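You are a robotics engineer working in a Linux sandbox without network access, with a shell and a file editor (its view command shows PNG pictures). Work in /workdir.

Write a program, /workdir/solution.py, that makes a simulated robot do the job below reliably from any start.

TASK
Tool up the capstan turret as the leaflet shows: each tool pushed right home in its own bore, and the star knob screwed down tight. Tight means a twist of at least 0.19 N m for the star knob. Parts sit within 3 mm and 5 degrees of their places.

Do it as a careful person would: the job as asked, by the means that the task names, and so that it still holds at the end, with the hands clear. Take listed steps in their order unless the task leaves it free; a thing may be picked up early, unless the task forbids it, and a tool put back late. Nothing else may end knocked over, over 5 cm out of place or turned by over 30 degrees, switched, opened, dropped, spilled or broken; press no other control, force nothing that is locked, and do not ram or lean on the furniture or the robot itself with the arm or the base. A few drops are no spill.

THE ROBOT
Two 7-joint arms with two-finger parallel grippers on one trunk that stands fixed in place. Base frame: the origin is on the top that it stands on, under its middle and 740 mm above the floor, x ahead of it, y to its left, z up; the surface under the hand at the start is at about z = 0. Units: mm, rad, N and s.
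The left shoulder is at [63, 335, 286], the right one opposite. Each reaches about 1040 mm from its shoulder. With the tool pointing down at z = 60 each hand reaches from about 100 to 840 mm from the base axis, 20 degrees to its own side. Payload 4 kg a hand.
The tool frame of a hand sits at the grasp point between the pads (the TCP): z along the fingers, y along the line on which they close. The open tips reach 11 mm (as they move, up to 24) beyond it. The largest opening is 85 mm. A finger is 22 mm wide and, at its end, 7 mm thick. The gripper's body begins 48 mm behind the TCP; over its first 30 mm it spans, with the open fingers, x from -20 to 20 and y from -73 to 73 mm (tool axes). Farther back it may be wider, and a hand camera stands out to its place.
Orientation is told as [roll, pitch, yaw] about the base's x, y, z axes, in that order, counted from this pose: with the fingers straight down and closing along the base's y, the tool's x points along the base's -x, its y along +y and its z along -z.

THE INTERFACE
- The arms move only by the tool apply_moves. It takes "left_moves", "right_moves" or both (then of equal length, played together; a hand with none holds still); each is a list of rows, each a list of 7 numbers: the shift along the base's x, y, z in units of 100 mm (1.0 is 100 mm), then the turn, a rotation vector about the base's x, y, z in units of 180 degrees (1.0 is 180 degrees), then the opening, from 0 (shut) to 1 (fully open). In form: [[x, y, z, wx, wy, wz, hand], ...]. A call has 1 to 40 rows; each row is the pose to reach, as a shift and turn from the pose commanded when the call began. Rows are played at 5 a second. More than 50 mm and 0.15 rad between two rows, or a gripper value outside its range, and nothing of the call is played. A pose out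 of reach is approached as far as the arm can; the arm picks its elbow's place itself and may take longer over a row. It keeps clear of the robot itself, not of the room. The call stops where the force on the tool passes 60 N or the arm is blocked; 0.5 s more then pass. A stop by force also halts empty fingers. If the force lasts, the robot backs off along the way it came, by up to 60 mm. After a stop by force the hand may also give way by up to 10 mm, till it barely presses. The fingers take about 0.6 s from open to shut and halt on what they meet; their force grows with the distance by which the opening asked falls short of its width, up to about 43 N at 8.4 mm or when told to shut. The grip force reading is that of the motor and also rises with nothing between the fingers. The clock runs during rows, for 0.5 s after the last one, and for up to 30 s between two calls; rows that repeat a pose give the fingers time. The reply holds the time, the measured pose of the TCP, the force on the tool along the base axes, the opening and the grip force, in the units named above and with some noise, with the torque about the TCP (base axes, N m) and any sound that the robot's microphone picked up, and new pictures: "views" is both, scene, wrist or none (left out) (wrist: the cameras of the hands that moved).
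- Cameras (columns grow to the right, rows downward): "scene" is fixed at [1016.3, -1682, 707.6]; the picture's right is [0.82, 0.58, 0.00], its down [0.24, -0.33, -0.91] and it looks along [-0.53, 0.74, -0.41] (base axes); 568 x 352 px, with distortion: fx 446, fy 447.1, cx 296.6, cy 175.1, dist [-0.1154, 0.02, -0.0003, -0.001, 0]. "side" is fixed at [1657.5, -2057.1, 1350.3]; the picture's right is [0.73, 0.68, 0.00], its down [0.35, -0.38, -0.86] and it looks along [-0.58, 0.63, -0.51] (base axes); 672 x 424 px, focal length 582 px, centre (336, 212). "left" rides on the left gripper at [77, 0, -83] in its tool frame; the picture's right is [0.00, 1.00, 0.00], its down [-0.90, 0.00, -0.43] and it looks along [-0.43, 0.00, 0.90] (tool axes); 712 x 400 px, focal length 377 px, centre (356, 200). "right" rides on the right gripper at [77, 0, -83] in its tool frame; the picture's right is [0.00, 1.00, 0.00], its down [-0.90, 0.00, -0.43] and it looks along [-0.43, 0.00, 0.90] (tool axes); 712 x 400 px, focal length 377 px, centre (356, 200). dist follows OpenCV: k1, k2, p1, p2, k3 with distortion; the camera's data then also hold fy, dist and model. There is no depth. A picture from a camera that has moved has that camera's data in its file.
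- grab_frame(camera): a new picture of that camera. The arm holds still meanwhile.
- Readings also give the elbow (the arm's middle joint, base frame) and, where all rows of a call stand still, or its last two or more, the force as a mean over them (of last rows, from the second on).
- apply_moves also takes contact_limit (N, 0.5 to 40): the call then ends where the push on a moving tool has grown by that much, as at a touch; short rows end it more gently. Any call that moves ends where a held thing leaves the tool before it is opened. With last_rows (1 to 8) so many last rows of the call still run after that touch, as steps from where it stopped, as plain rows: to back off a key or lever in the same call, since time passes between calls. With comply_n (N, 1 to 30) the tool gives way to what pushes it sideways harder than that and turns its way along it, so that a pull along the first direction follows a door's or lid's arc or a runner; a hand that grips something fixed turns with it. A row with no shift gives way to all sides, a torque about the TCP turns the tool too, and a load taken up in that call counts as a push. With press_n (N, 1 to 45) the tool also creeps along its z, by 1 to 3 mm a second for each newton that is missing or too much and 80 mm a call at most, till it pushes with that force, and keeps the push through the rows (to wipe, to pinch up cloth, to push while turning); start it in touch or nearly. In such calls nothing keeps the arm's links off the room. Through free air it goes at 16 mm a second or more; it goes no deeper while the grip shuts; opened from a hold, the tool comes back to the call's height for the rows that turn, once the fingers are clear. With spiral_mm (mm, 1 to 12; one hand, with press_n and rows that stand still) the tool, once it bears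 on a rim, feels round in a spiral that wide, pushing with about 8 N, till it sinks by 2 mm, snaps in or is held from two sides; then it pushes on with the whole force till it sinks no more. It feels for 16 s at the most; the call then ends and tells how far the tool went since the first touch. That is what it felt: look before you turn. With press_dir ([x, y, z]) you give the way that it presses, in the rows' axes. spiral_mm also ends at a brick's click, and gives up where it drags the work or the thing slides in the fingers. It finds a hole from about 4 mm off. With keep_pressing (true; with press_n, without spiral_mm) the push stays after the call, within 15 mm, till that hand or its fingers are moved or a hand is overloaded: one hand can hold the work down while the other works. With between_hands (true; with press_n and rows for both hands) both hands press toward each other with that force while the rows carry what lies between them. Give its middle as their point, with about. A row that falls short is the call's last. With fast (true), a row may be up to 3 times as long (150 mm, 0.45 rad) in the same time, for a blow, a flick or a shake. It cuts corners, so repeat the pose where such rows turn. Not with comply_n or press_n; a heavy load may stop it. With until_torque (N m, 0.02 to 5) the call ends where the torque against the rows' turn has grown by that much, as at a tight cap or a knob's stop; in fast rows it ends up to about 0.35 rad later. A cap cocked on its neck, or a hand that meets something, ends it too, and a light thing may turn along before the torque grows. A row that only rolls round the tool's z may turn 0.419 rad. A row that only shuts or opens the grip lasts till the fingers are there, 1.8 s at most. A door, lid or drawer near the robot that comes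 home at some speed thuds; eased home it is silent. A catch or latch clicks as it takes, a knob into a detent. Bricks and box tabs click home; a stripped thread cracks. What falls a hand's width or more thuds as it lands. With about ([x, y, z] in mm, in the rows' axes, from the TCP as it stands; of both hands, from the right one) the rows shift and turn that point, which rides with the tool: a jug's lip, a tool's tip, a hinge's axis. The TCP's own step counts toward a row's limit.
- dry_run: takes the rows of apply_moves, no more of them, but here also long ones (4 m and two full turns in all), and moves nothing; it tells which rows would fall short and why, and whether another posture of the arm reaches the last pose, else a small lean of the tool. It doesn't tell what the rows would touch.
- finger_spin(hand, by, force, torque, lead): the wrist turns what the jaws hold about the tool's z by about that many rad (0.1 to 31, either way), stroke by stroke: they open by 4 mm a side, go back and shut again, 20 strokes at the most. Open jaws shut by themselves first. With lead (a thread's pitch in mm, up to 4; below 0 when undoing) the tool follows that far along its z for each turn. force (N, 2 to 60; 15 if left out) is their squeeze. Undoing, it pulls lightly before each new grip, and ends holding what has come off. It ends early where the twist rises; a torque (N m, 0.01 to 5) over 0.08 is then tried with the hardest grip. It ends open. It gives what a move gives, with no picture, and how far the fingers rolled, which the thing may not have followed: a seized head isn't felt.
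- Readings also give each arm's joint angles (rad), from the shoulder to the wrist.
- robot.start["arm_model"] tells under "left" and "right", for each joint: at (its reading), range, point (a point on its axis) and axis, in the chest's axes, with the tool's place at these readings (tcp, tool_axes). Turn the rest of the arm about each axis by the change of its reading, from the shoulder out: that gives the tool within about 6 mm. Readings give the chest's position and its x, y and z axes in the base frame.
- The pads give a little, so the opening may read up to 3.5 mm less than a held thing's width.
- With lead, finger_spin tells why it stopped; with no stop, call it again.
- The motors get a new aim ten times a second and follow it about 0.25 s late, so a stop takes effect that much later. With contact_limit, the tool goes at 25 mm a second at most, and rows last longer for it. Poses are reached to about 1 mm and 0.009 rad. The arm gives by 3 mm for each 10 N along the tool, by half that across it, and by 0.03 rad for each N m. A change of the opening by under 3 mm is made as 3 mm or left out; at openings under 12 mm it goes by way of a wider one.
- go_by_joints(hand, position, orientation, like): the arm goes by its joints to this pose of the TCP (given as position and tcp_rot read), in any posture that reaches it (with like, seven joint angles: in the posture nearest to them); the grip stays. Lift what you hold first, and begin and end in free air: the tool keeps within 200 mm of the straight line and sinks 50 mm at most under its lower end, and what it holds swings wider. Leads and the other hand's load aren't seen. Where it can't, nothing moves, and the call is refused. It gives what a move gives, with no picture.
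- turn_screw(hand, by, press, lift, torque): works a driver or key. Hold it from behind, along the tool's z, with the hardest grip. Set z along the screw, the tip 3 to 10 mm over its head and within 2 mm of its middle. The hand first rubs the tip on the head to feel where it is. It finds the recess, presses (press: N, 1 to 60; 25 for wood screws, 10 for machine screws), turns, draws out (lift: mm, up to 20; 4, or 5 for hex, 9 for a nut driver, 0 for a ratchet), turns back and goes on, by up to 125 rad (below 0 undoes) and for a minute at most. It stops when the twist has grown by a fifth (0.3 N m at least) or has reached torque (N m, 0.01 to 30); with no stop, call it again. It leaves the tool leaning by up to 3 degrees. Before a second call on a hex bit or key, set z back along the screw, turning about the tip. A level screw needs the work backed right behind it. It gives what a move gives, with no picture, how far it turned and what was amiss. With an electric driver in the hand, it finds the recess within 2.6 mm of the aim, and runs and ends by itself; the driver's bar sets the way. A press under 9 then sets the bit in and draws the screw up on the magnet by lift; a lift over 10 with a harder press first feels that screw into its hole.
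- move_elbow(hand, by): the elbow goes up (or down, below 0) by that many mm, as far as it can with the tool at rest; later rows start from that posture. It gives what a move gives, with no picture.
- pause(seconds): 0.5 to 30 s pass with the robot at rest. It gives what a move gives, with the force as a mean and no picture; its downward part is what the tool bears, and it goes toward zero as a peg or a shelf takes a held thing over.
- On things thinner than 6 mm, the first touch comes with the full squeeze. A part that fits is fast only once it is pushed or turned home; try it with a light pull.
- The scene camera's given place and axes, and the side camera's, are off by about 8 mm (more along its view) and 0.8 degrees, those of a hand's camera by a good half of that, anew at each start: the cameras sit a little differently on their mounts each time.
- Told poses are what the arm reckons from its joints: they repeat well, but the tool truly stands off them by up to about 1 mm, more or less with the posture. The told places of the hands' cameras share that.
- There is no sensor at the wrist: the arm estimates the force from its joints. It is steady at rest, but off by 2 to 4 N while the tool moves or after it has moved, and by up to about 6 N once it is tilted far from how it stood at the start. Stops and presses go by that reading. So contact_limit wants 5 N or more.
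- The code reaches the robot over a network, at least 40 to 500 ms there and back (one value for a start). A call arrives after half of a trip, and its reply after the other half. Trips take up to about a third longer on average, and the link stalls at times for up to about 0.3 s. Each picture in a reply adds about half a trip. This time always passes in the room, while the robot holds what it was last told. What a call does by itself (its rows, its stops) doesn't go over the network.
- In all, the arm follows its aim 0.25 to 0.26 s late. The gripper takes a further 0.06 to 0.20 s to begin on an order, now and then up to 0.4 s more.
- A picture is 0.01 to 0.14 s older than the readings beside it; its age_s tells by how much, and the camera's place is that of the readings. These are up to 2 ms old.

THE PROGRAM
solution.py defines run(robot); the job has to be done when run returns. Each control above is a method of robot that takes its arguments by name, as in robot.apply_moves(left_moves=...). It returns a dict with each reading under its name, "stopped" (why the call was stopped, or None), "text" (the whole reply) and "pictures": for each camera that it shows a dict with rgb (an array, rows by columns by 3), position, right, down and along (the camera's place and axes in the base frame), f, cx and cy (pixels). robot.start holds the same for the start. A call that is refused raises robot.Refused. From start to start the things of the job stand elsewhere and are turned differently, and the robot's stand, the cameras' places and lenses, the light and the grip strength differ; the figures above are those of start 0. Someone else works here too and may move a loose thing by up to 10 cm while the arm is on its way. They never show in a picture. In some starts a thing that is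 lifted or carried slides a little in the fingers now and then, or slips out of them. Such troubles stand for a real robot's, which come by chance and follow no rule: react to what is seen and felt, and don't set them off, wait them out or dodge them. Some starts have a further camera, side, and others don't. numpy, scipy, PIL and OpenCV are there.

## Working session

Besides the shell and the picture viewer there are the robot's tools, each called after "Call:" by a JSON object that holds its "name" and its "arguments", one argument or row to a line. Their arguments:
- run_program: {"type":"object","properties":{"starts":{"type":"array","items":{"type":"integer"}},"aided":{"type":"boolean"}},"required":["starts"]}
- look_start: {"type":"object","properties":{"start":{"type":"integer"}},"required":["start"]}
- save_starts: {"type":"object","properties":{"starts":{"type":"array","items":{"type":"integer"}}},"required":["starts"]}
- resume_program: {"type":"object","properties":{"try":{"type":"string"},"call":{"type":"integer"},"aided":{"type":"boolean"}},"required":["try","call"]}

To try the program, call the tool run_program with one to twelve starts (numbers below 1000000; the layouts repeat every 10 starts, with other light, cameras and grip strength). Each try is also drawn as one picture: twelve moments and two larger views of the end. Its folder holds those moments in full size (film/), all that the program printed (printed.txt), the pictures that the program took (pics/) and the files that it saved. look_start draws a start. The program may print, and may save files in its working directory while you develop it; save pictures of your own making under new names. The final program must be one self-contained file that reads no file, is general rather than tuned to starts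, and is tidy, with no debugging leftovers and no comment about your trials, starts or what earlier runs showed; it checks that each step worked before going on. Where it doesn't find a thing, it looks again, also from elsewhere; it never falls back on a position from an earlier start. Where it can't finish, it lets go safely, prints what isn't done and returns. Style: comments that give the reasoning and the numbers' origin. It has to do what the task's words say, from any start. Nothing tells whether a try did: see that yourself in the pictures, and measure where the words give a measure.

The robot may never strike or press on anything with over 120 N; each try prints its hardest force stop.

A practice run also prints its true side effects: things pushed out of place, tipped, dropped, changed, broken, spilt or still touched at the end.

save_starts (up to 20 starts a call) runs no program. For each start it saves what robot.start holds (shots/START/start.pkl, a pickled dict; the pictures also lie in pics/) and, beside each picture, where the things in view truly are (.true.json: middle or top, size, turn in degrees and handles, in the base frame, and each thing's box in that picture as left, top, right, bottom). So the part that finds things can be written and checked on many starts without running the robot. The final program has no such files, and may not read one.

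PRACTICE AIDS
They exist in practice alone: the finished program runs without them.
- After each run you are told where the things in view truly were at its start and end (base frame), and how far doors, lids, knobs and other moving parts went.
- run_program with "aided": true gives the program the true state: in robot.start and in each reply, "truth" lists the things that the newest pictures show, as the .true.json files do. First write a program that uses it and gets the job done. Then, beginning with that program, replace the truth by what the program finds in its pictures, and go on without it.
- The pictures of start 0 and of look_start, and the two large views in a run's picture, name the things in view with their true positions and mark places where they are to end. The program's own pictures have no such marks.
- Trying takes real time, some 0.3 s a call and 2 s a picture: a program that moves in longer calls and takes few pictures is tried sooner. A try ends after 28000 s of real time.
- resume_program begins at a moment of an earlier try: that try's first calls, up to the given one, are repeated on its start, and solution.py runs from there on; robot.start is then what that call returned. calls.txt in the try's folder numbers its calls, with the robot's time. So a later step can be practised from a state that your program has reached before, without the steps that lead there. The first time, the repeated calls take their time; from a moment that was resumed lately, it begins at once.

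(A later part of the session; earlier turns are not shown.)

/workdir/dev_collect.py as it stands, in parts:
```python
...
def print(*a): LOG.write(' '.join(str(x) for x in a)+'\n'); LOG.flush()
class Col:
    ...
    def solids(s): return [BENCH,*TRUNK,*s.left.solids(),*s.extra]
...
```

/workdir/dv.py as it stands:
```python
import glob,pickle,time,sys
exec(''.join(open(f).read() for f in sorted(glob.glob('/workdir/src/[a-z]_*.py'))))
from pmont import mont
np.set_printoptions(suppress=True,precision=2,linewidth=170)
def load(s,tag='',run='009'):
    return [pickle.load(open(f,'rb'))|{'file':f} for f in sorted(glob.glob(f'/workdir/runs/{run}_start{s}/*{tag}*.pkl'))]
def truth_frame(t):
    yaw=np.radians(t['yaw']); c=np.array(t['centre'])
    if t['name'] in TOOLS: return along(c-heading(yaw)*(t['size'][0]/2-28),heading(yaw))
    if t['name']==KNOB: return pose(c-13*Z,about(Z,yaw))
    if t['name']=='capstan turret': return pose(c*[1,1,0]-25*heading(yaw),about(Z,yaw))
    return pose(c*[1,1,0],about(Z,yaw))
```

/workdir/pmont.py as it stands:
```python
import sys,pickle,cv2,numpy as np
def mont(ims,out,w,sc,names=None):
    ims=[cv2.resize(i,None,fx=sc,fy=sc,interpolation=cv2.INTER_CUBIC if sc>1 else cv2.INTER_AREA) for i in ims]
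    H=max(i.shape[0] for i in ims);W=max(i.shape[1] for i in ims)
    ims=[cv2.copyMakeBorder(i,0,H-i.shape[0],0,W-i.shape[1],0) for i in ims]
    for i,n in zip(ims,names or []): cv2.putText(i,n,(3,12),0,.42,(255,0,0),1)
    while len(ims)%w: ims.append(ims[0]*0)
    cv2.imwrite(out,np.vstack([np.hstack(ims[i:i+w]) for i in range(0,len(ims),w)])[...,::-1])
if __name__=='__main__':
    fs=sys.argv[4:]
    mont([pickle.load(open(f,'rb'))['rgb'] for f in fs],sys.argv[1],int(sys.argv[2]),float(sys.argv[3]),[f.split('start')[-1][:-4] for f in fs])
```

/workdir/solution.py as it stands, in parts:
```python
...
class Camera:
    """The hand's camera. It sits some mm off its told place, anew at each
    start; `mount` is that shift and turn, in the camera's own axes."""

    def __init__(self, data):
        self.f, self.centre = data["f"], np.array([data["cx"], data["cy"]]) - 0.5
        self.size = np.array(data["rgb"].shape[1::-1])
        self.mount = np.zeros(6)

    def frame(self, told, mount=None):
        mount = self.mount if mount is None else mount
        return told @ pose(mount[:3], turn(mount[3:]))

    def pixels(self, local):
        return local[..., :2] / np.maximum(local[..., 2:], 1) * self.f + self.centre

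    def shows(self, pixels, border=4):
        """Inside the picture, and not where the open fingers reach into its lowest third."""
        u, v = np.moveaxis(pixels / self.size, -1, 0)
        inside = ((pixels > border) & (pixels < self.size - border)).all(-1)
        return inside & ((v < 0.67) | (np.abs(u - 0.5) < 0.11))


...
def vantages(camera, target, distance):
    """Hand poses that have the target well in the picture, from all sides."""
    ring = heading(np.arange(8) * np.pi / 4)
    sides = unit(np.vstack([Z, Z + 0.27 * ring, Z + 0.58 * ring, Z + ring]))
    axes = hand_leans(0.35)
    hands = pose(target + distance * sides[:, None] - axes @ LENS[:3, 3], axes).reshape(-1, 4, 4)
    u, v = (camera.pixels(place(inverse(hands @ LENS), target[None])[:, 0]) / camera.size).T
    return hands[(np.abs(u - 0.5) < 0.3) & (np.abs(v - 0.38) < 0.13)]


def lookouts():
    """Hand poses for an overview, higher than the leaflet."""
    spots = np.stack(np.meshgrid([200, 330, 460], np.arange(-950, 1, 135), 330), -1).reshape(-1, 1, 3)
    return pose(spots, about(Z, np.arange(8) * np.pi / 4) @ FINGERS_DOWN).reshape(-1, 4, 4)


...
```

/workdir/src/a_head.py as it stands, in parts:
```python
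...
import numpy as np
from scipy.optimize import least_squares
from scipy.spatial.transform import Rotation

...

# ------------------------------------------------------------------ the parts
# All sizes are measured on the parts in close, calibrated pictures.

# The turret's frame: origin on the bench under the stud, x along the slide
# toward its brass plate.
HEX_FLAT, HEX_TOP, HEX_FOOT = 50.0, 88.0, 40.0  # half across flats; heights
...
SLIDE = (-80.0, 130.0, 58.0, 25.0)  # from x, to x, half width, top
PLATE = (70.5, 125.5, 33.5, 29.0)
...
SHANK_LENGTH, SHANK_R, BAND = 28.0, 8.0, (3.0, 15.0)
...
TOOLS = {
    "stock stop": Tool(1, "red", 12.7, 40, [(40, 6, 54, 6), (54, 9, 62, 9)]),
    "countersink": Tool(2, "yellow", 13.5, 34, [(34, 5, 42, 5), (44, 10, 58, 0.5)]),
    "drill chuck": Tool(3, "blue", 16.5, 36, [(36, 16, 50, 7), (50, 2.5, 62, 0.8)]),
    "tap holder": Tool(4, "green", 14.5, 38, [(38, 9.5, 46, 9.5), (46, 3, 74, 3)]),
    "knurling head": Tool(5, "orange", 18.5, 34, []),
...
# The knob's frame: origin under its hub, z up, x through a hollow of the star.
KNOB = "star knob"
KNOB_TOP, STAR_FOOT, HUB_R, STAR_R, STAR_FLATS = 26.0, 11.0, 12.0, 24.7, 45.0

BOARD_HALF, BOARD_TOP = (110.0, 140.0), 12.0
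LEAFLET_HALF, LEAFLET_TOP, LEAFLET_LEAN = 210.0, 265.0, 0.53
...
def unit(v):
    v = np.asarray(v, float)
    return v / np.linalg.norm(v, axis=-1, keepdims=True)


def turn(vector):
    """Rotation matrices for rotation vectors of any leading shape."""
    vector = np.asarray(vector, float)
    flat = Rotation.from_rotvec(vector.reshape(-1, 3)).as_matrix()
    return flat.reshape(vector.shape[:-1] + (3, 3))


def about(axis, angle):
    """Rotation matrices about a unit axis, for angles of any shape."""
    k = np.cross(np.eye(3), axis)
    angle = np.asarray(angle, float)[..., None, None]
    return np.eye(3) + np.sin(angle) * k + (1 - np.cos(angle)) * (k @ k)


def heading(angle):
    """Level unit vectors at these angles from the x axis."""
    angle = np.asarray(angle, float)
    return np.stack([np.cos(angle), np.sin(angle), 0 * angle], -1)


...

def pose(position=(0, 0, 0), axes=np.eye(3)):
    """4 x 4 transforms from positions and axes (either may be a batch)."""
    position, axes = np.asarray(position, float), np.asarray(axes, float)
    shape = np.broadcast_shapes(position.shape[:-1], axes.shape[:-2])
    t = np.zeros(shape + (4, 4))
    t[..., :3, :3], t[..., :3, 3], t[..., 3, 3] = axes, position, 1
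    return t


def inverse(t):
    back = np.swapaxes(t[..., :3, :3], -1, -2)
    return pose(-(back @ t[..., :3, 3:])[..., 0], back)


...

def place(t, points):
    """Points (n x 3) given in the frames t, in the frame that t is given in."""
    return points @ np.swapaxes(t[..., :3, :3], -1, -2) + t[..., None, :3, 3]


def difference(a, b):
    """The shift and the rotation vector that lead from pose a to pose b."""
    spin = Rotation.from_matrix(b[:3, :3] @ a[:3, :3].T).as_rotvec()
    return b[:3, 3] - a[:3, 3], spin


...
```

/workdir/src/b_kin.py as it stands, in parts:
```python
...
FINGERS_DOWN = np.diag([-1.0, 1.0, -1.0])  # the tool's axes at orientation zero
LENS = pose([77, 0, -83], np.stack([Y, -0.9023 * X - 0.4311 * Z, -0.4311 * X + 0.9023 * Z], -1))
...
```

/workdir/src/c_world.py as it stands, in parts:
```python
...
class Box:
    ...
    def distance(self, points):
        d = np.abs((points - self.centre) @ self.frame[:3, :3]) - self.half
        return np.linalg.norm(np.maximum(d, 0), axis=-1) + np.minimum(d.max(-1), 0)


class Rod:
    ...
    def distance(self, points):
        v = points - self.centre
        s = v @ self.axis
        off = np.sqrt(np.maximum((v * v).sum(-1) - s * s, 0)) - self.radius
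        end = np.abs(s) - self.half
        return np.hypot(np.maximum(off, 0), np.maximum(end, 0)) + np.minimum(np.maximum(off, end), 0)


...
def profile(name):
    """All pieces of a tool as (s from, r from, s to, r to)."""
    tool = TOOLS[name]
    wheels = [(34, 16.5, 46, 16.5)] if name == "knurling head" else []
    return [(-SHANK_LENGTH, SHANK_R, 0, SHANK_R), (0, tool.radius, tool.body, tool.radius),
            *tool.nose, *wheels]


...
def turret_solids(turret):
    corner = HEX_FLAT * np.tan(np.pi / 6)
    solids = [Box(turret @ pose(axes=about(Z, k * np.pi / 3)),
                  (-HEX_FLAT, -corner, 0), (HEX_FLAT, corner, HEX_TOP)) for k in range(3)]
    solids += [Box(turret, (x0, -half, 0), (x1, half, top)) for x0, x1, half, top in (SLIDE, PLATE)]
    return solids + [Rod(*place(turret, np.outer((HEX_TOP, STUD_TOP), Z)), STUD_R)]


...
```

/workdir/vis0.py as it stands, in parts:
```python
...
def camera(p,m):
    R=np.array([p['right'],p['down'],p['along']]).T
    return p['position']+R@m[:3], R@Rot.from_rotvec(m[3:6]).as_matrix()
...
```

View /workdir/tmp/m.png

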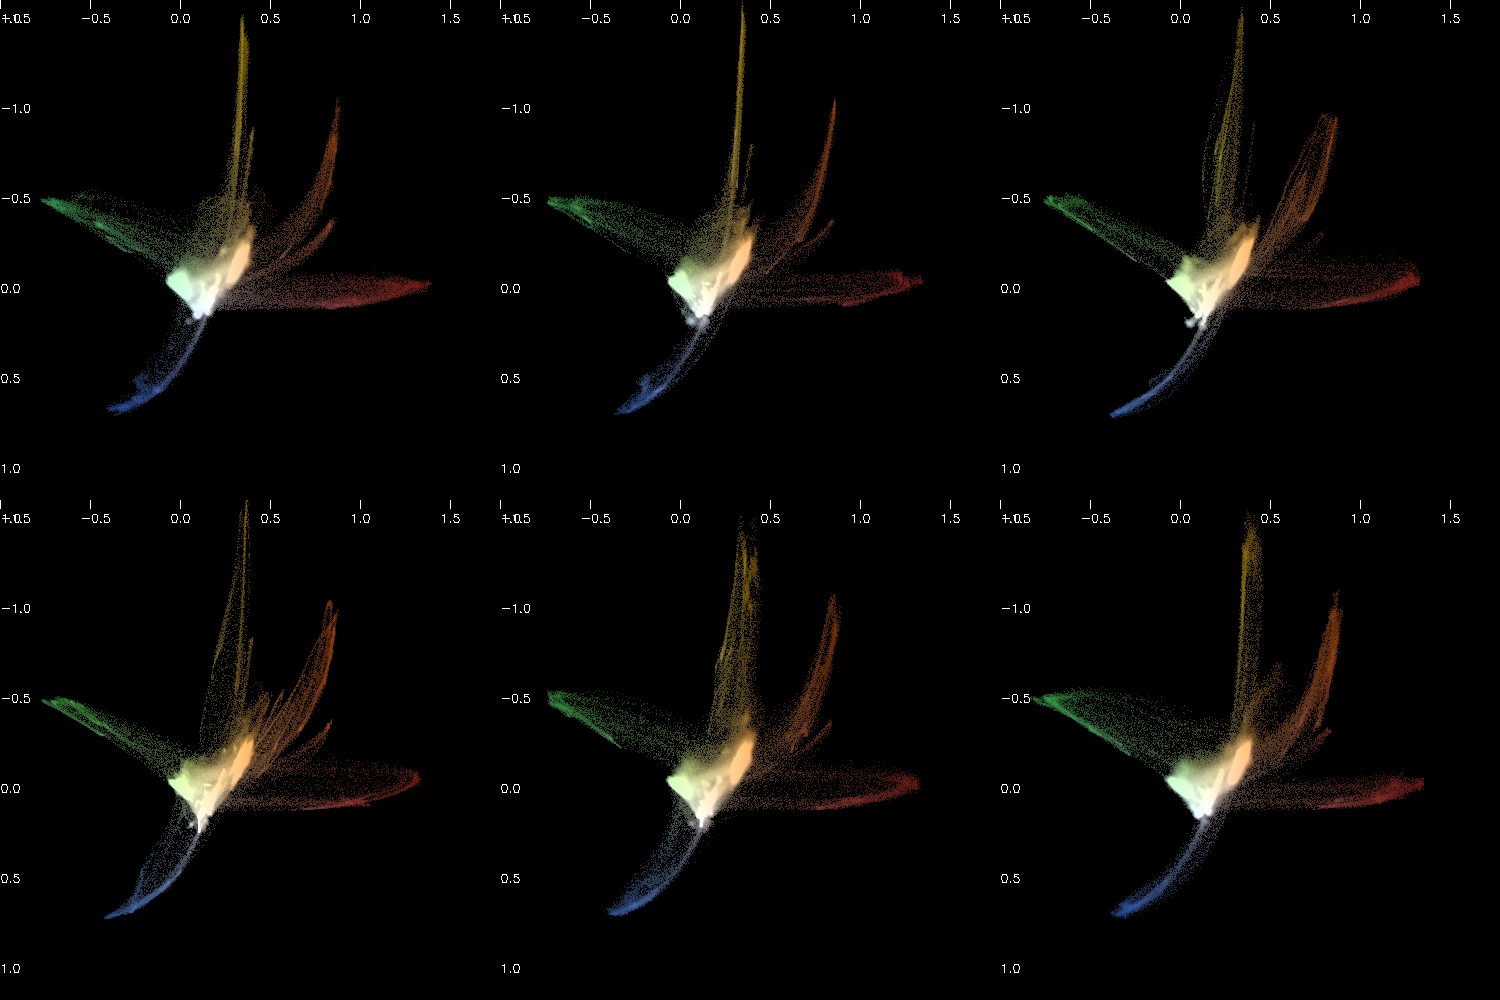

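```bash
cd /workdir && cat > src/e_camera.py <<'E'
# ------------------------------------------------------------------- pictures

class Camera:
    """The hand's camera. It sits some mm off its told place, anew at each
    start; `mount` is that shift and turn, in the camera's own axes."""

    def __init__(self, data):
        self.f, self.centre = data["f"], np.array([data["cx"], data["cy"]]) - 0.5
        self.size = np.array(data["rgb"].shape[1::-1])
        self.mount = np.zeros(6)
        self.cast = self.level = None  # the bench's hue and brightness, as last seen

    def pixels(self, local):
        return local[..., :2] / np.maximum(local[..., 2:], 1) * self.f + self.centre

    def shows(self, pixels, border=4):
        """Inside the picture, and not where the open fingers reach into its lowest part."""
        u, v = np.moveaxis(pixels / self.size, -1, 0)
        inside = ((pixels > border) & (pixels < self.size - border)).all(-1)
        return inside & ((v < 0.63) | (np.abs(u - 0.5) < 0.1))


def soft(x):
    return 0.5 + 0.5 * np.tanh(x)


# Hues as (log red/green, log blue/green), counted from the bench's hue, which
# takes out the colour cast: the middle and the spread of each.
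HUES = {"bench": (0, -0.01, 0.05), "grey": (0.15, 0.05, 0.06), "wood": (0.33, -0.19, 0.07),
        "red": (1.1, 0, 0.25), "yellow": (0.33, -1.1, 0.22), "blue": (-0.2, 0.58, 0.17),
        "green": (-0.5, -0.4, 0.15), "orange": (0.8, -0.75, 0.17)}


class Picture:
    def __init__(self, data, camera):
        self.camera, self.rgb = camera, data["rgb"]
        self.told = pose(data["position"], turn(Rotation.from_matrix(
            np.transpose([data["right"], data["down"], data["along"]])).as_rotvec()))
        rgb = cv2.GaussianBlur(self.rgb.astype(np.float32), (0, 0), 0.9)
        log = np.log(rgb + 12)  # the offset keeps the grain of black things from showing as hue
        hue, bright = log[..., [0, 2]] - log[..., 1:2], rgb.mean(-1)
        if camera.cast is None:  # the bench is the greenest large thing in an overview
            camera.cast = np.median(hue[hue[..., 0] < np.percentile(hue[..., 0], 15)], axis=0)
        for _ in range(2):
            bench = np.linalg.norm(hue - camera.cast, axis=-1) < 0.07
            if bench.mean() > 0.04 or camera.level is None:
                camera.cast, camera.level = np.median(hue[bench], axis=0), np.median(bright[bench])
        odds = {name: 1 / (1 + (np.linalg.norm(hue - camera.cast - (u, v), axis=-1) / spread) ** 2) ** 3
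                for name, (u, v, spread) in HUES.items()}
        total, bright = sum(odds.values()), bright / camera.level
        kinds = {name: np.float32(value / total) for name, value in odds.items()}
        grey = np.maximum(kinds["grey"], soft((0.35 - bright) / 0.08))  # black has no hue
        self.kinds = kinds | {
            "grey": grey, "ground": 1 - grey, "wood": kinds["wood"] * soft((bright - 0.85) / 0.15),
            "white": grey * soft((bright - 1.15) / 0.2), "dark": grey * soft((1.0 - bright) / 0.25),
            "light": grey * soft((bright - 0.7) / 0.2)}
        # For edges, hue counts double: steel on the bench hardly differs in brightness.
        self.tone = (2 * rgb - rgb.mean(-1, keepdims=True)) / np.float32(camera.level)

    def frame(self, mount=None):
        return nudged(self.told, self.camera.mount if mount is None else mount)

    def pixels(self, points, mount=None):
        frame = self.frame(mount)
        return self.camera.pixels((points - frame[:3, 3]) @ frame[:3, :3])

    def sample(self, kind, points):
        """How much each point looks like this kind of surface, and whether it is in view."""
        pixels = self.pixels(points)
        u, v = np.moveaxis(np.clip(np.rint(pixels), 0, self.camera.size - 1).astype(int), -1, 0)
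        return self.kinds[kind][v, u], self.camera.shows(pixels)

    def edges(self, pixels, normals, reach):
        """How far along each normal the likeliest edge lies, and how clear it is (0 to 1)."""
        t = np.arange(-reach - 1.5, reach + 1.6, 0.25)
        line = 0
        for aside in (-1.5, 0, 1.5):  # three lines side by side, against the grain
            at = np.float32((pixels + aside * normals[:, ::-1] * [1, -1])[:, None]
                            + t[:, None] * normals[:, None])
            line = line + cv2.remap(self.tone, at[..., 0], at[..., 1], cv2.INTER_CUBIC,
                                    borderMode=cv2.BORDER_REPLICATE) / 3
        slope = np.linalg.norm(line[:, 4:] - line[:, :-4], axis=-1)
        before, at, after, t = slope[:, :-4], slope[:, 2:-2], slope[:, 4:], t[4:-4]
        clear = at ** 2 / (at ** 2 + (0.06 * (np.linalg.norm(line[:, 4:-4], axis=-1) + 0.5)) ** 2)
        clear *= (at >= slope[:, 1:-3]) & (at >= slope[:, 3:-1])
        best = np.arange(len(at)), np.argmax(clear * at ** 0.3 * np.exp(-0.5 * (t / reach) ** 2), 1)
        peak = (before - after)[best] / np.minimum((before - 2 * at + after)[best], -1e-6)
        return t[best[1]] + np.clip(peak, -1, 1) / 4, clear[best]


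def in_sight(eyes, points, solids, steps=(25, 45, 70, 100, 140, 180, 230, 280)):
    """Whether the lines from the points to the eyes pass all the solids."""
    way = eyes - points
    length = np.linalg.norm(way, axis=-1, keepdims=True)
    free = np.ones(way.shape[:-1], bool)
    for step in steps:
        on_line = points + way * np.minimum(step / length, 1)
        for solid in solids:
            free &= solid.distance(on_line) > -0.1
    return free


def vantages(camera, target, distance):
    """Hand poses that have the target well in the picture, from all sides."""
    ring = heading(np.arange(8) * np.pi / 4)
    sides = unit(np.vstack([Z, Z + 0.27 * ring, Z + 0.58 * ring, Z + ring]))
    leans = turn(0.35 * np.array([0 * X, X, -X, Y, -Y]))
    axes = (about(Z, np.arange(12) * np.pi / 6)[:, None] @ FINGERS_DOWN @ leans).reshape(-1, 3, 3)
    hands = pose(target + distance * sides[:, None] - axes @ LENS[:3, 3], axes).reshape(-1, 4, 4)
    u, v = (camera.pixels(place(inverse(hands @ LENS), target[None])[:, 0]) / camera.size).T
    return hands[(np.abs(u - 0.5) < 0.3) & (np.abs(v - 0.36) < 0.11)]


def lookouts():
    """Hand poses for an overview, higher than the leaflet."""
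    spots = grid([200, 330, 460], np.arange(-950, 1, 135), 330)[:, None]
    return pose(spots, about(Z, np.arange(8) * np.pi / 4) @ FINGERS_DOWN).reshape(-1, 4, 4)


E
python - <<'E'
s=open('/workdir/src/a_head.py').read()
s=s.replace('''def place(t, points):''','''def nudged(t, by):
    """A frame shifted and turned a little along and about its own axes."""
    return t @ pose(by[:3], turn(by[3:]))


def grid(xs, ys, zs):
    return np.stack(np.meshgrid(xs, ys, zs), -1).reshape(-1, 3).astype(float)


def place(t, points):''').replace("from scipy.optimize import least_squares\n","")
s=s.replace('KNOB = "star knob"\n','').replace("# ------------------------------------------------------------------ the parts\n# All sizes are measured on the parts in close, calibrated pictures.\n",'''# ------------------------------------------------------------------ the parts
# All sizes are measured on the parts in close, calibrated pictures.

TURRET, KNOB, BOARD, LEAFLET = "turret", "star knob", "board", "leaflet"
''')
open('/workdir/src/a_head.py','w').write(s)
E
cat > src/f_vision.py <<'E'
# --------------------------------------------------------------------- vision
# Each thing is first found roughly by its colours, then fitted by its edges.

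def rim(x0, x1, half, z, step):
    """Points round a level rectangle, with the directions of its sides."""
    return polygon(np.array([(x0, -half, z), (x1, -half, z), (x1, half, z), (x0, half, z)]), step)


def polygon(corners, step):
    sides = [segment(a, b, step) for a, b in zip(corners, np.roll(corners, -1, axis=0))]
    return np.concatenate(sides, 1)


def segment(a, b, step):
    n = max(int(np.linalg.norm(b - a) / step), 1)
    return np.stack([a + (b - a) * (np.arange(n)[:, None] + 0.5) / n, np.tile(unit(b - a), (n, 1))])


def leaflet_face(across, up):
    return grid(0, across, up) @ about(Y, -LEAFLET_LEAN).T


def patches(name):
    """What a thing looks like from above: (kind of surface, weight, points in its frame)."""
    ring = heading(np.arange(12) * np.pi / 6)
    if name == TURRET:
        return [("light", 2, np.vstack([ring * 44, ring[::2] * 20]) + HEX_TOP * Z),
                ("grey", 2, rim(SLIDE[0] + 7, SLIDE[1] - 7, SLIDE[2] - 7, SLIDE[3], 30)[0]),
                ("ground", 2, rim(SLIDE[0] - 16, SLIDE[1] + 16, SLIDE[2] + 16, 12, 30)[0])]
    if name == BOARD:
        x, y = BOARD_HALF
        return [("wood", 1, rim(12 - x, x - 12, y - 12, BOARD_TOP, 40)[0]),
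                ("bench", 1, rim(-12 - x, x + 12, y + 12, 3, 40)[0])]
    if name == LEAFLET:
        across, sides = np.linspace(-1, 1, 9) * (LEAFLET_HALF - 14), np.array([-1, 1])
        return [("light", 1, leaflet_face(across, [12, 60])), ("bench", 1, grid(14, across, 0)),
                ("light", 1, leaflet_face(sides * (LEAFLET_HALF - 14), [12, 50, 90])),
                ("ground", 1, leaflet_face(sides * (LEAFLET_HALF + 14), [12, 50, 90]))]
    if name == KNOB:
        return [("dark", 2, np.vstack([ring * 18, ring[::2] * 8]) + KNOB_TOP * Z),
                ("ground", 2, ring * 31 + 19 * Z)]
    tool = TOOLS[name]
    r, back = tool.radius, np.array([(0, -0.5, 0.87), Z, (0, 0.5, 0.87)])

    def top(places, radius):
        return (grid(places, 0, 0)[:, None] + radius * back).reshape(-1, 3)

    return [(tool.colour, 3, top([6, 9, 12], r)),
            ("dark" if tool.colour == "white" else "grey", 1, top([19, 23, 27], r)),
            ("light", 2, top([-24, -19, -14], SHANK_R)),
            ("ground", 1, np.vstack([grid([-25, -18], [-14, 14], 0), grid(-37, [-4, 4], 0)])),
            ("ground", 1, grid([5, 16, 27], [-1.2 * r - 3, 1.2 * r + 3], 0))]


def likeness(name, frames, pictures):
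    """From 0 to 1, how well the colours agree with the thing at each of these frames."""
    score = weights = 0
    for kind, weight, local in patches(name):
        points = place(frames, local)
        samples = [picture.sample(kind, points) for picture in pictures]
        looks = sum(shown for _, shown in samples)
        # What no picture shows counts against it, but less than a wrong colour.
        mean = (sum(value * shown for value, shown in samples) + 0.03) / (looks + 0.1)
        score, weights = score + weight * np.log(mean.mean(-1) + 0.02), weights + weight
    return np.exp(score / weights)


def tool_outline(name, eye):
    """The contours of a turned part and the rims of its steps and its band."""
    tool, pieces = TOOLS[name], profile(name)[:2 + len(TOOLS[name].nose)]
    facing, off = np.arctan2(eye[2], eye[1]), np.hypot(eye[1], eye[2])

    def around(angle):
        return np.roll(heading(facing + angle), 1, axis=-1)

    lines = []
    for s0, r0, s1, r1 in pieces:
        graze = np.arccos(np.clip((r0 + (r1 - r0) / (s1 - s0) * (eye[0] - s0)) / off, -1, 1))
        lines += [segment(s0 * X + r0 * side, s1 * X + r1 * side, 2.5) for side in around([graze, -graze])]
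    for s, r in [(-SHANK_LENGTH, SHANK_R), *((s, tool.radius) for s in (0, *BAND, tool.body))]:
        angles = np.linspace(-np.pi, np.pi, int(2 * r), endpoint=False)
        lines.append(np.stack([s * X + r * around(angles), around(angles + np.pi / 2)]))
    points, tangents = np.concatenate(lines, 1)
    rays = points + unit(eye - points) * np.array(RAY_STEPS)[:, None, None]
    s, radius = np.reshape(pieces, (-1, 2)).T
    inside = np.hypot(rays[..., 1], rays[..., 2]) < np.interp(rays[..., 0], s, radius, 0, 0) - 0.05
    return np.stack([points, tangents])[:, ~inside.any(0)]


def knob_outline(eye):
    """The star's contour: the upper edge of its far side, the lower one of its near side."""
    angles = np.arange(72) * np.pi / 36
    star = (STAR_MEAN - STAR_WAVE * np.cos(6 * angles))[:, None] * heading(angles)
    tangents = unit(np.roll(star, -1, axis=0) - np.roll(star, 1, axis=0))
    near = (np.cross(tangents, Z) * (eye - star)).sum(-1) > 0
    upper = near == (eye[2] < STAR_FOOT)
    return np.stack([star + np.outer(np.where(upper, STAR_EDGES[1], STAR_EDGES[0]), Z), tangents])


STAR_MEAN, STAR_WAVE, STAR_EDGES = 23.1, 1.6, (12.0, 25.0)
RAY_STEPS = (0.6, 1.5, 3, 6, 10, 15, 22, 30, 40, 55, 70)


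def outline(name, eye):
    """Points on the edges of a thing that show from this eye, with the edges'
    directions, all in the thing's frame."""
    if name in TOOLS:
        return tool_outline(name, eye)
    if name == KNOB:
        return knob_outline(eye)
    if name == BOARD:
        points, tangents = rim(-BOARD_HALF[0], *BOARD_HALF, BOARD_TOP, 10)
        return np.stack([points, tangents])
    if name == LEAFLET:
        left, left_up, right, right_up = leaflet_face([-LEAFLET_HALF, LEAFLET_HALF], [0, 200])
        return np.concatenate([segment(a, b, 10) for a, b in ((left, left_up), (left, right), (right, right_up))], 1)
    corners = HEX_FLAT / np.cos(np.pi / 6) * heading((np.arange(6) + 0.5) * np.pi / 3) + HEX_TOP * Z
    lines = np.concatenate([polygon(corners, 3), rim(*SLIDE, 12), rim(*PLATE, 12)], 1)
    return lines[:, in_sight(eye, lines[0], turret_solids(pose()), RAY_STEPS)]


Match = namedtuple("Match", "picture points pixels normals clear")


def match(name, frame, picture, reach, keep=None):
    """Pair the edges of a thing at this frame with those that the picture has
    within `reach` mm. keep(points, pixels) tells which of them to use."""
    eye = picture.frame()[:3, 3]
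    points, tangents = outline(name, place(inverse(frame), eye[None])[0])
    pixels = picture.pixels(place(frame, points))
    ahead = picture.pixels(place(frame, points + 0.1 * tangents)) - pixels
    use = keep(points, pixels) if keep else picture.camera.shows(pixels)
    if not use.any():
        return Match(picture, points[use], pixels[use], pixels[use], np.zeros(0))
    points, pixels, normals = points[use], pixels[use], unit(ahead[use, ::-1] * [1, -1])
    scale = picture.camera.f / np.linalg.norm(place(frame, points) - eye, axis=1).mean()
    offsets, clear = picture.edges(pixels, normals, max(reach * scale, 1.5))
    return Match(picture, points, pixels + offsets[:, None] * normals, normals, clear)


def misses(matches, frame, mount=None):
    """How many pixels each edge point of the thing lies off its partner."""
    return np.concatenate([((m.picture.pixels(place(frame, m.points), mount) - m.pixels) * m.normals).sum(-1)
                           for m in matches])


def solve(errors, weights, start, spread, tolerance):
    """The numbers that make the errors least, held to 0 +- spread. Errors
    beyond the tolerance count less and less."""
    x = start / spread
    for _ in range(3):
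        now = errors(x * spread)
        slopes = np.stack([errors((x + step) * spread) - now for step in 1e-3 * np.eye(len(x))]) / 1e-3
        weighted = slopes * weights / (1 + (now / tolerance) ** 2) / 2
        x = x - np.linalg.solve(weighted @ slopes.T + np.eye(len(x)), weighted @ now + x)
    return x * spread


Fit = namedtuple("Fit", "frame support matches")


def fit(name, frame, pictures, spread, reaches=(4, 3, 2, 1.2, 0.8), keep=None):
    """Move a thing until its edges lie on those of the pictures. spread: how
    far it may be off, along and about its own axes. The support is the share
    of its edges that is found, in the picture that agrees least."""
    x, spread = np.zeros(6), np.maximum(spread, 1e-6)
    for reach in reaches:
        matches = [match(name, nudged(frame, x), picture, reach, keep) for picture in pictures]
        clear = np.concatenate([m.clear for m in matches])
        x = solve(lambda x: misses(matches, nudged(frame, x)), clear, x, spread, max(reach, 0.7))
    frame = nudged(frame, x)
    support = [(m.clear / (1 + (misses([m], frame) / 1.3) ** 4)).sum() / max(len(m.clear), 30) for m in matches]
    return Fit(frame, min(support), matches)


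def guesses(name, pictures, spots, count, apart):
    """The frames, above these spots, at which the colours speak most for the thing."""
    kind, _, local = patches(name)[0]
    middle = local.mean(0) if name in TOOLS or name == KNOB else 0 * Z
    if name not in (BOARD, LEAFLET):  # most spots fail at a glance
        glance = [picture.sample(kind, spots + local.mean(0)[2] * Z) for picture in pictures]
        spots = spots[sum(value * shown for value, shown in glance) > 0.35]
    yaws = {BOARD: np.arange(0, 180, 6), LEAFLET: np.arange(-30, 31, 5), KNOB: [0]}.get(name, np.arange(0, 360, 8))
    axes = about(Z, np.radians(yaws))
    frames = pose(spots[:, None] - axes @ (middle * [1, 1, 0]), axes).reshape(-1, 4, 4)
    score, best = likeness(name, frames, pictures) if len(frames) else np.zeros(0), []
    while len(best) < count and score.max(initial=0) > 0.3:
        frame = frames[score.argmax()]
        best.append((frame, score.max()))
        alike = (frames[:, :3, 0] @ frame[:3, 0] > 0.5) | (name == BOARD)
        score[alike & (np.linalg.norm(frames[:, :3, 3] - frame[:3, 3], axis=1) < apart)] = 0
    return best


E
cat > v1.py <<'E'
exec(open('dv.py').read())
def draw(p,items,sc=1):
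    im=cv2.resize(p.rgb,None,fx=sc,fy=sc,interpolation=cv2.INTER_CUBIC)
    for name,fr in items:
        eye=place(inverse(fr),p.frame()[None,:3,3])[0]
        for u,v in p.pixels(place(fr,outline(name,eye)[0])):
            if -10<u<800 and -10<v<500: cv2.circle(im,(int(((u+.5)*sc-.5)*16),int(((v+.5)*sc-.5)*16)),10,(255,0,255),-1,cv2.LINE_AA,4)
    return im
if __name__=='__main__':
    D=load(12); cam=Camera(D[0]); t0=time.time(); P=[Picture(d,cam) for d in D]; print((time.time()-t0)/len(P))
    ims=[]
    for p in (P[0],P[3],P[13],P[-1]):
        k=p.kinds
        ims+=[p.rgb,np.uint8(255*np.stack([k['wood'],k['bench'],k['grey']],-1)),np.uint8(255*np.stack([k['white'],k['light'],k['dark']],-1))]
    mont(ims,'tmp/m.png',3,.7)
E
python v1.py
```

```text
0.04433131217956543
```

View /workdir/tmp/m.png

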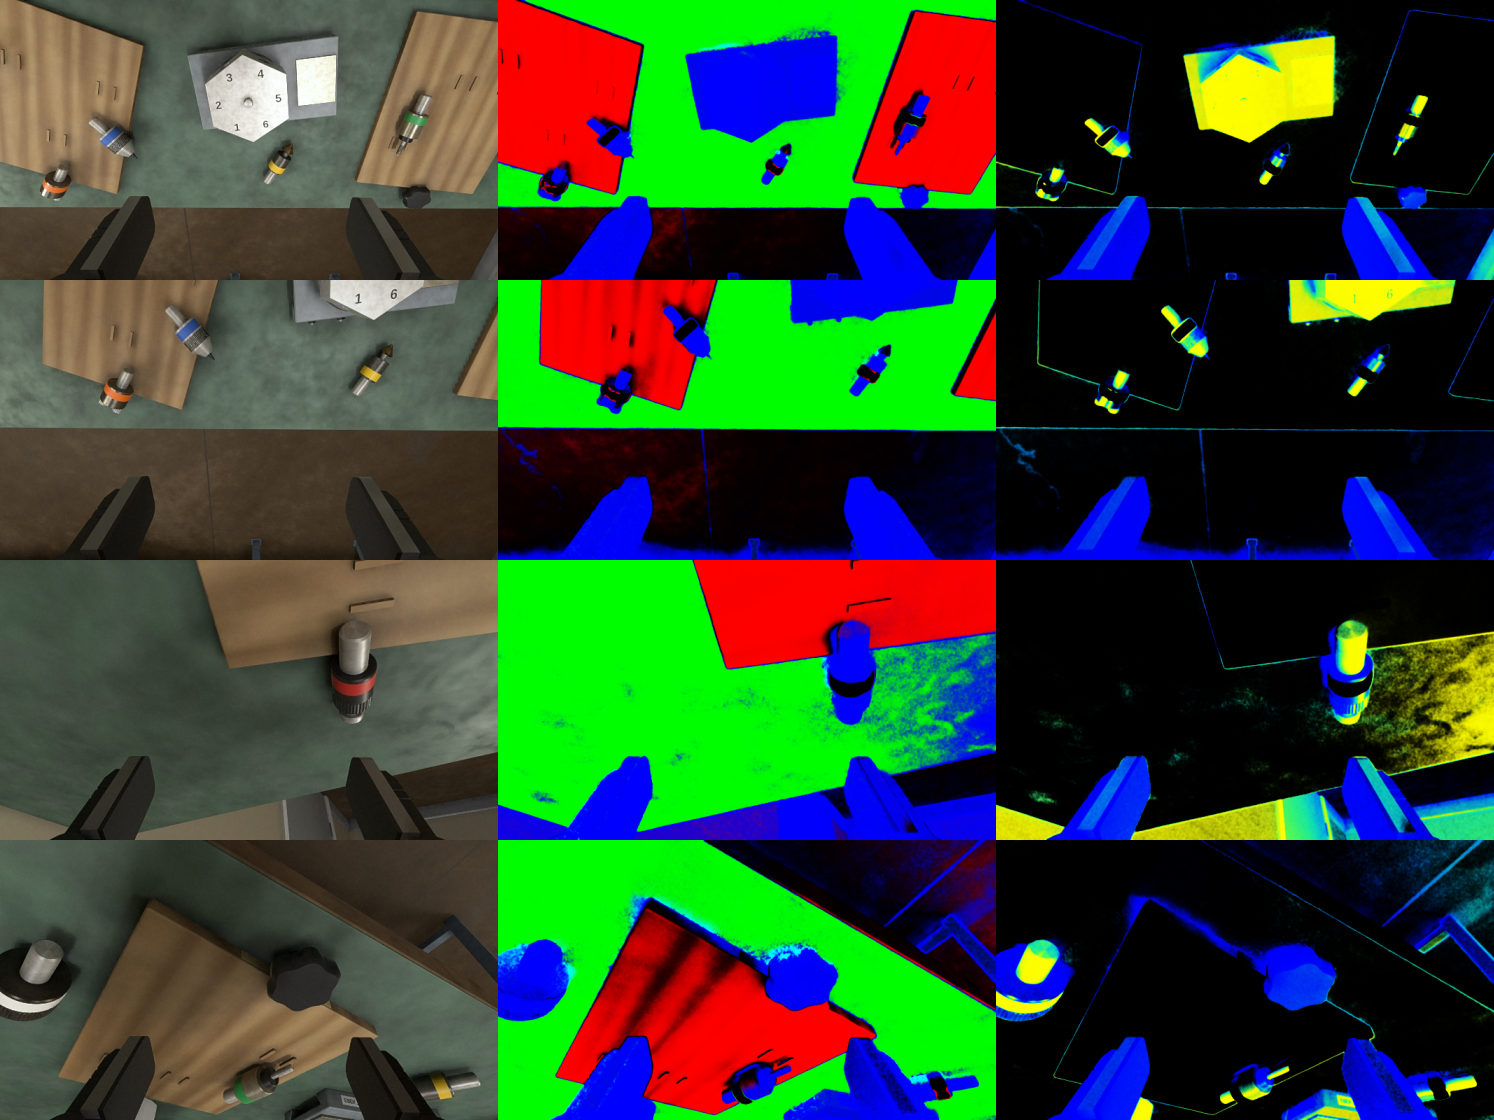

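```bash
cd /workdir && cat >> src/f_vision.py <<'E'
LEVEL = np.array([20, 20, 0, 0, 0, 0.2])  # the spread of a thing that stands on the bench
FREE = np.array([20, 20, 15, 0.03, 0.03, 0.2])


def find_fixture(name, pictures, spots, count=1):
    """The turret, the leaflet or the boards, from overview pictures."""
    found = []
    for frame, _ in guesses(name, pictures, spots, count + 2, 150 if name == BOARD else 25):
        showing = [p for p in pictures if p.camera.shows(p.pixels(place(frame, patches(name)[0][2]))).mean() > 0.25]
        if showing:
            frame = fit(name, frame, showing, LEVEL, (12, 8, 5, 3, 2)).frame
            found.append((likeness(name, frame, pictures), frame))
    return [frame for score, frame in sorted(found, key=lambda f: -f[0])[:count] if score > 0.55]


def fit_turret(frame, picture, spread=FREE):
    """The turret in one close picture, from a frame that may be 15 mm off."""
    tries = frame @ pose(grid(np.arange(-15, 16, 3), np.arange(-15, 16, 3), 0))
    starts = [frame, tries[likeness(TURRET, tries, [picture]).argmax()]]
    return max((fit(TURRET, start, [picture], spread, (8, 6, 4, 2, 1, 0.6)) for start in starts),
               key=lambda f: f.support)


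def calibrate(camera, pictures, turret):
    """Find the camera's mount and the turret's frame together, from close
    pictures of the turret. Returns that frame and the support of the worst picture."""
    fits = [fit_turret(turret, picture) for picture in pictures]
    matches = [f.matches[0] for f in fits if f.support > 0.5]
    if len(matches) < 3:
        return turret, 0
    # The mount is off by about 5 mm and half a degree.
    x, spread = np.r_[np.zeros(6), camera.mount], np.r_[LEVEL + 1e-6, 5, 5, 5, 0.008, 0.008, 0.008]
    for tolerance in (30, 5, 2, 1):
        clear = np.concatenate([m.clear for m in matches])
        x = solve(lambda x: misses(matches, nudged(turret, x[:6]), x[6:]), clear / 4, x, spread, tolerance)
    camera.mount = x[6:]
    result = fit(TURRET, nudged(turret, x[:6]), [m.picture for m in matches], LEVEL, (1.5, 1))
    return result.frame, result.support


E
cat > v2.py <<'E'
exec(open('v1.py').read().split("if __name__")[0])
ims=[]; out={}
for s in range(10,20):
    D=load(s); cam=Camera(D[0]); P=[Picture(d,cam) for d in D]; S=[p for p,d in zip(P,D) if 'survey' in d['file']]; C=[p for p,d in zip(P,D) if 'capstan' in d['file']]
    T={(t['name'] if 'board' not in t['name'] else 'board%d'%t['centre'][1]):t for d in D for t in d['truth']}
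    t0=time.time(); tur=find_fixture(TURRET,S,grid(np.arange(100,460,10),np.arange(-1100,150,10),0)); t1=time.time()-t0
    tt=truth_frame(T['capstan turret']); print(s,'turret %.1fs'%t1,[np.r_[difference(tt,f)[0][:2],np.degrees(difference(tt,f)[1][2])] for f in tur])
    t0=time.time(); tur,sup=calibrate(cam,C,tur[0]); print('   cal %.1fs'%(time.time()-t0),cam.mount[:3],cam.mount[3:]*1000,'sup %.2f'%sup,np.r_[difference(tt,tur)[0][:2],np.degrees(difference(tt,tur)[1][2])])
    fs=[fit(TURRET,tur,[p],FREE*[1,1,1,0,0,1],(2,1,.6)) for p in C]; print('   per view',[np.r_[difference(tur,f.frame)[0],f.support].round(1).tolist() for f in fs])
    t0=time.time(); B=find_fixture(BOARD,S,grid(np.arange(120,400,12),np.arange(-1100,150,12),0),2); print('   boards %.1fs'%(time.time()-t0),[(f[:2,3].round(1).tolist(),round(np.degrees(np.arctan2(f[1,0],f[0,0]))),round(float(likeness(BOARD,f,S)),2)) for f in B],[(t['centre'][:2],t['yaw']) for k,t in T.items() if 'board' in k])
    t0=time.time(); L=find_fixture(LEAFLET,S,grid(np.arange(-100,120,10),np.arange(-1000,-200,12),0)); t=T.get('turret leaflet'); print('   leaflet %.1fs'%(time.time()-t0),[(f[:2,3].round(1).tolist(),round(np.degrees(np.arctan2(f[1,0],f[0,0]))),round(float(likeness(LEAFLET,f,S)),2)) for f in L],t and ((np.array(t['centre'])+96.5*heading(np.radians(t['yaw']-90)))[:2],t['yaw']-90))
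    out[s]=dict(mount=cam.mount,turret=tur,boards=B,leaflet=L)
    items=[(TURRET,tur)]+[(BOARD,b) for b in B]+[(LEAFLET,l) for l in L]
    if s in(10,13,15,19): ims+=[draw(p,items) for p in (S[2],S[4],C[1])]
mont(ims,'tmp/m.png',3,.75); pickle.dump(out,open('tmp/fix.pkl','wb'))
E
python v2.py | sed 's/np.float64//g; s/array//g'
```

```text
10 turret 1.1s [([ 5.57, -2.05,  0.16])]
   cal 0.3s [ 3.01 -3.58  1.08] [ 2.92 -0.24  2.93] sup 0.69 [-0.02 -0.32  0.21]
   per view [[0.1, -0.0, -1.5, 0.8], [-0.1, 0.1, 0.1, 0.7], [-0.2, -0.1, -0.0, 0.9], [0.5, -0.1, -0.3, 0.9]]
   boards 2.3s [([249.6, -979.2], 83, 0.95), ([281.7, -369.0], 85, 0.85)] [([281.0, -369.0], 85.0), ([250.0, -979.0], 83.0)]
   leaflet 0.5s [([27.1, -649.9], 3, 0.76)] (([  30.26, -654.27]), 4.0)
11 turret 1.1s [([-5.78, -3.13, -0.21])]
   cal 0.3s [ 1.65  4.31 -1.46] [-5.73 -4.79  0.95] sup 0.66 [-1.08 -0.89 -0.43]
   per view [[0.1, -0.2, -0.9, 0.8], [-0.2, -0.1, -0.4, 0.7], [0.3, -0.6, -0.4, 0.8], [-0.3, 0.5, 0.2, 0.8]]
   boards 2.1s [([260.6, -989.5], 81, 0.89), ([279.3, -396.6], 97, 0.86)] [([262.0, -989.0], 81.0), ([279.0, -396.0], 97.0)]
   leaflet 0.5s [([22.9, -678.9], 13, 0.84)] (([  25.03, -678.29]), 13.0)
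12 turret 1.1s [([-1.35,  0.97, -0.02])]
   cal 0.3s [ 1.5  -1.94  2.37] [-6.77 -9.11 -1.5 ] sup 0.70 [-0.46 -0.15 -0.32]
   per view [[0.4, -0.2, -1.1, 0.8], [-0.1, 0.0, 0.0, 0.8], [-0.2, -0.0, -0.2, 0.9], [0.5, -0.0, -0.3, 0.9]]
   boards 2.2s [([273.7, -363.0], 83, 0.94), ([257.9, -984.1], 70, 0.85)] [([258.0, -985.0], 70.0), ([273.0, -364.0], 83.0)]
   leaflet 0.5s [([12.8, -669.9], -5, 0.83)] (([  15.13, -669.41]), -5.0)
13 turret 1.1s [([ 3.52, -4.62,  0.66])]
   cal 0.3s [-3.94  5.37 -2.18] [-0.57  2.12  0.46] sup 0.66 [0.43 0.44 0.62]
   per view [[0.0, 0.2, -1.3, 0.7], [-0.0, 0.1, 0.2, 0.8], [0.4, 0.3, -0.2, 0.9], [-0.2, -0.1, -0.2, 0.8]]
   boards 2.1s [([216.5, -637.9], 87, 0.97), ([237.3, -8.7], 93, 0.89)] [([217.0, -637.0], 87.0), ([237.0, -8.0], 93.0)]
   leaflet 0.4s [([-47.5, -287.9], 10, 0.68)] (([ -43.97, -287.24]), 10.0)
14 turret 1.2s [([-6.09,  0.68,  0.18])]
   cal 0.3s [0.22 5.47 4.88] [-0.1  -1.53 -1.79] sup 0.75 [ 1.01 -0.45  0.49]
   per view [[0.2, -0.2, -0.8, 0.8], [-0.2, 0.1, -0.1, 0.8], [-0.3, 0.1, -0.4, 0.9], [0.3, 0.0, -0.1, 0.9]]
   boards 2.3s [([286.4, -970.3], 100, 0.95), ([277.7, -377.8], 87, 0.92)] [([285.0, -970.0], 100.0), ([277.0, -378.0], 87.0)]
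   leaflet 0.5s [([21.2, -645.1], -7, 0.86)] (([  23.78, -643.76]), -7.0)
15 turret 1.2s [([ -3.58,  45.82, 179.47])]
   cal 0.2s [0. 0. 0.] [0. 0. 0.] sup 0.00 [ -3.58  45.82 179.47]
   per view [[-0.2, -1.1, 1.5, 0.1], [1.6, -1.4, 0.9, 0.1], [0.6, -0.7, -0.0, 0.1], [0.2, 0.0, 0.3, 0.1]]
   boards 2.1s [([292.3, -360.5], 95, 0.92), ([252.1, -949.4], 87, 0.9)] [([256.0, -950.0], 87.0), ([291.0, -359.0], 95.0)]
   leaflet 0.5s [([50.9, -681.5], 2, 0.87)] (([  49.49, -684.32]), 1.0)
16 turret 1.1s [([ 0.49, -3.54,  1.01])]
   cal 0.3s [1.93 2.11 3.18] [5.1  3.22 9.42] sup 0.64 [0.31 0.16 0.09]
   per view [[0.4, -0.3, -1.4, 0.8], [-0.1, 0.1, 0.0, 0.8], [-0.1, -0.1, -0.0, 0.9], [0.6, 0.1, -0.5, 0.9]]
   boards 2.1s [([299.8, -362.6], 84, 0.9), ([256.0, -977.6], 82, 0.88)] [([256.0, -977.0], 82.0), ([300.0, -362.0], 84.0)]
   leaflet 0.5s [([2.9, -680.5], 4, 0.8)] (([   6.26, -678.27]), 4.0)
17 turret 1.1s [([ 1.33, -1.34, -1.09])]
   cal 0.3s [ 2.61  1.18 -4.63] [ 5.1  -0.32 -3.84] sup 0.69 [-0.31 -0.3  -0.47]
   per view [[0.4, -0.2, -1.0, 0.8], [-0.4, -0.1, -0.4, 0.7], [0.1, -0.3, -0.4, 0.8], [0.1, 0.2, 0.0, 0.8]]
   boards 2.1s [([280.4, -964.4], 94, 0.93), ([291.3, -400.5], 96, 0.93)] [([280.0, -965.0], 94.0), ([291.0, -401.0], 96.0)]
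   leaflet 0.4s [([-4.4, -688.8], -7, 0.82)] (([  -7.44, -690.43]), -8.0)
18 turret 1.3s [([-0.41, -3.08, -0.4 ])]
   cal 0.3s [-0.79  0.08  3.93] [-3.5   0.54  1.65] sup 0.69 [-0.06 -0.23 -0.52]
   per view [[-0.2, -0.1, -0.7, 0.7], [0.1, -0.0, 0.2, 0.8], [0.2, -0.2, -0.5, 0.8], [0.0, 0.1, 0.1, 0.8]]
   boards 2.1s [([237.7, -633.6], 102, 0.91), ([214.5, -4.5], 91, 0.88)] [([237.0, -634.0], 102.0), ([214.0, -5.0], 91.0)]
   leaflet 0.4s [([-43.7, -460.2], -34, 0.57)] (([ -51.74, -299.73]), -4.0)
19 turret 1.1s [([ 0.43,  0.58, -0.68])]
   cal 0.3s [0.18 0.51 1.22] [-0.92  4.97 -5.62] sup 0.71 [-0.39 -0.52 -0.26]
   per view [[-0.2, 0.1, -0.6, 0.7], [0.2, 0.3, 0.6, 0.8], [0.2, -0.4, -0.7, 0.8], [0.4, 0.6, -0.4, 0.8]]
   boards 2.0s [([246.1, -623.0], 94, 0.94), ([223.4, -43.0], 92, 0.87)] [([246.0, -623.0], 94.0), ([224.0, -42.0], 92.0)]
   leaflet 0.5s [([-29.4, -348.0], 0, 0.8)] (([ -25.5, -350. ]), 0.0)
```

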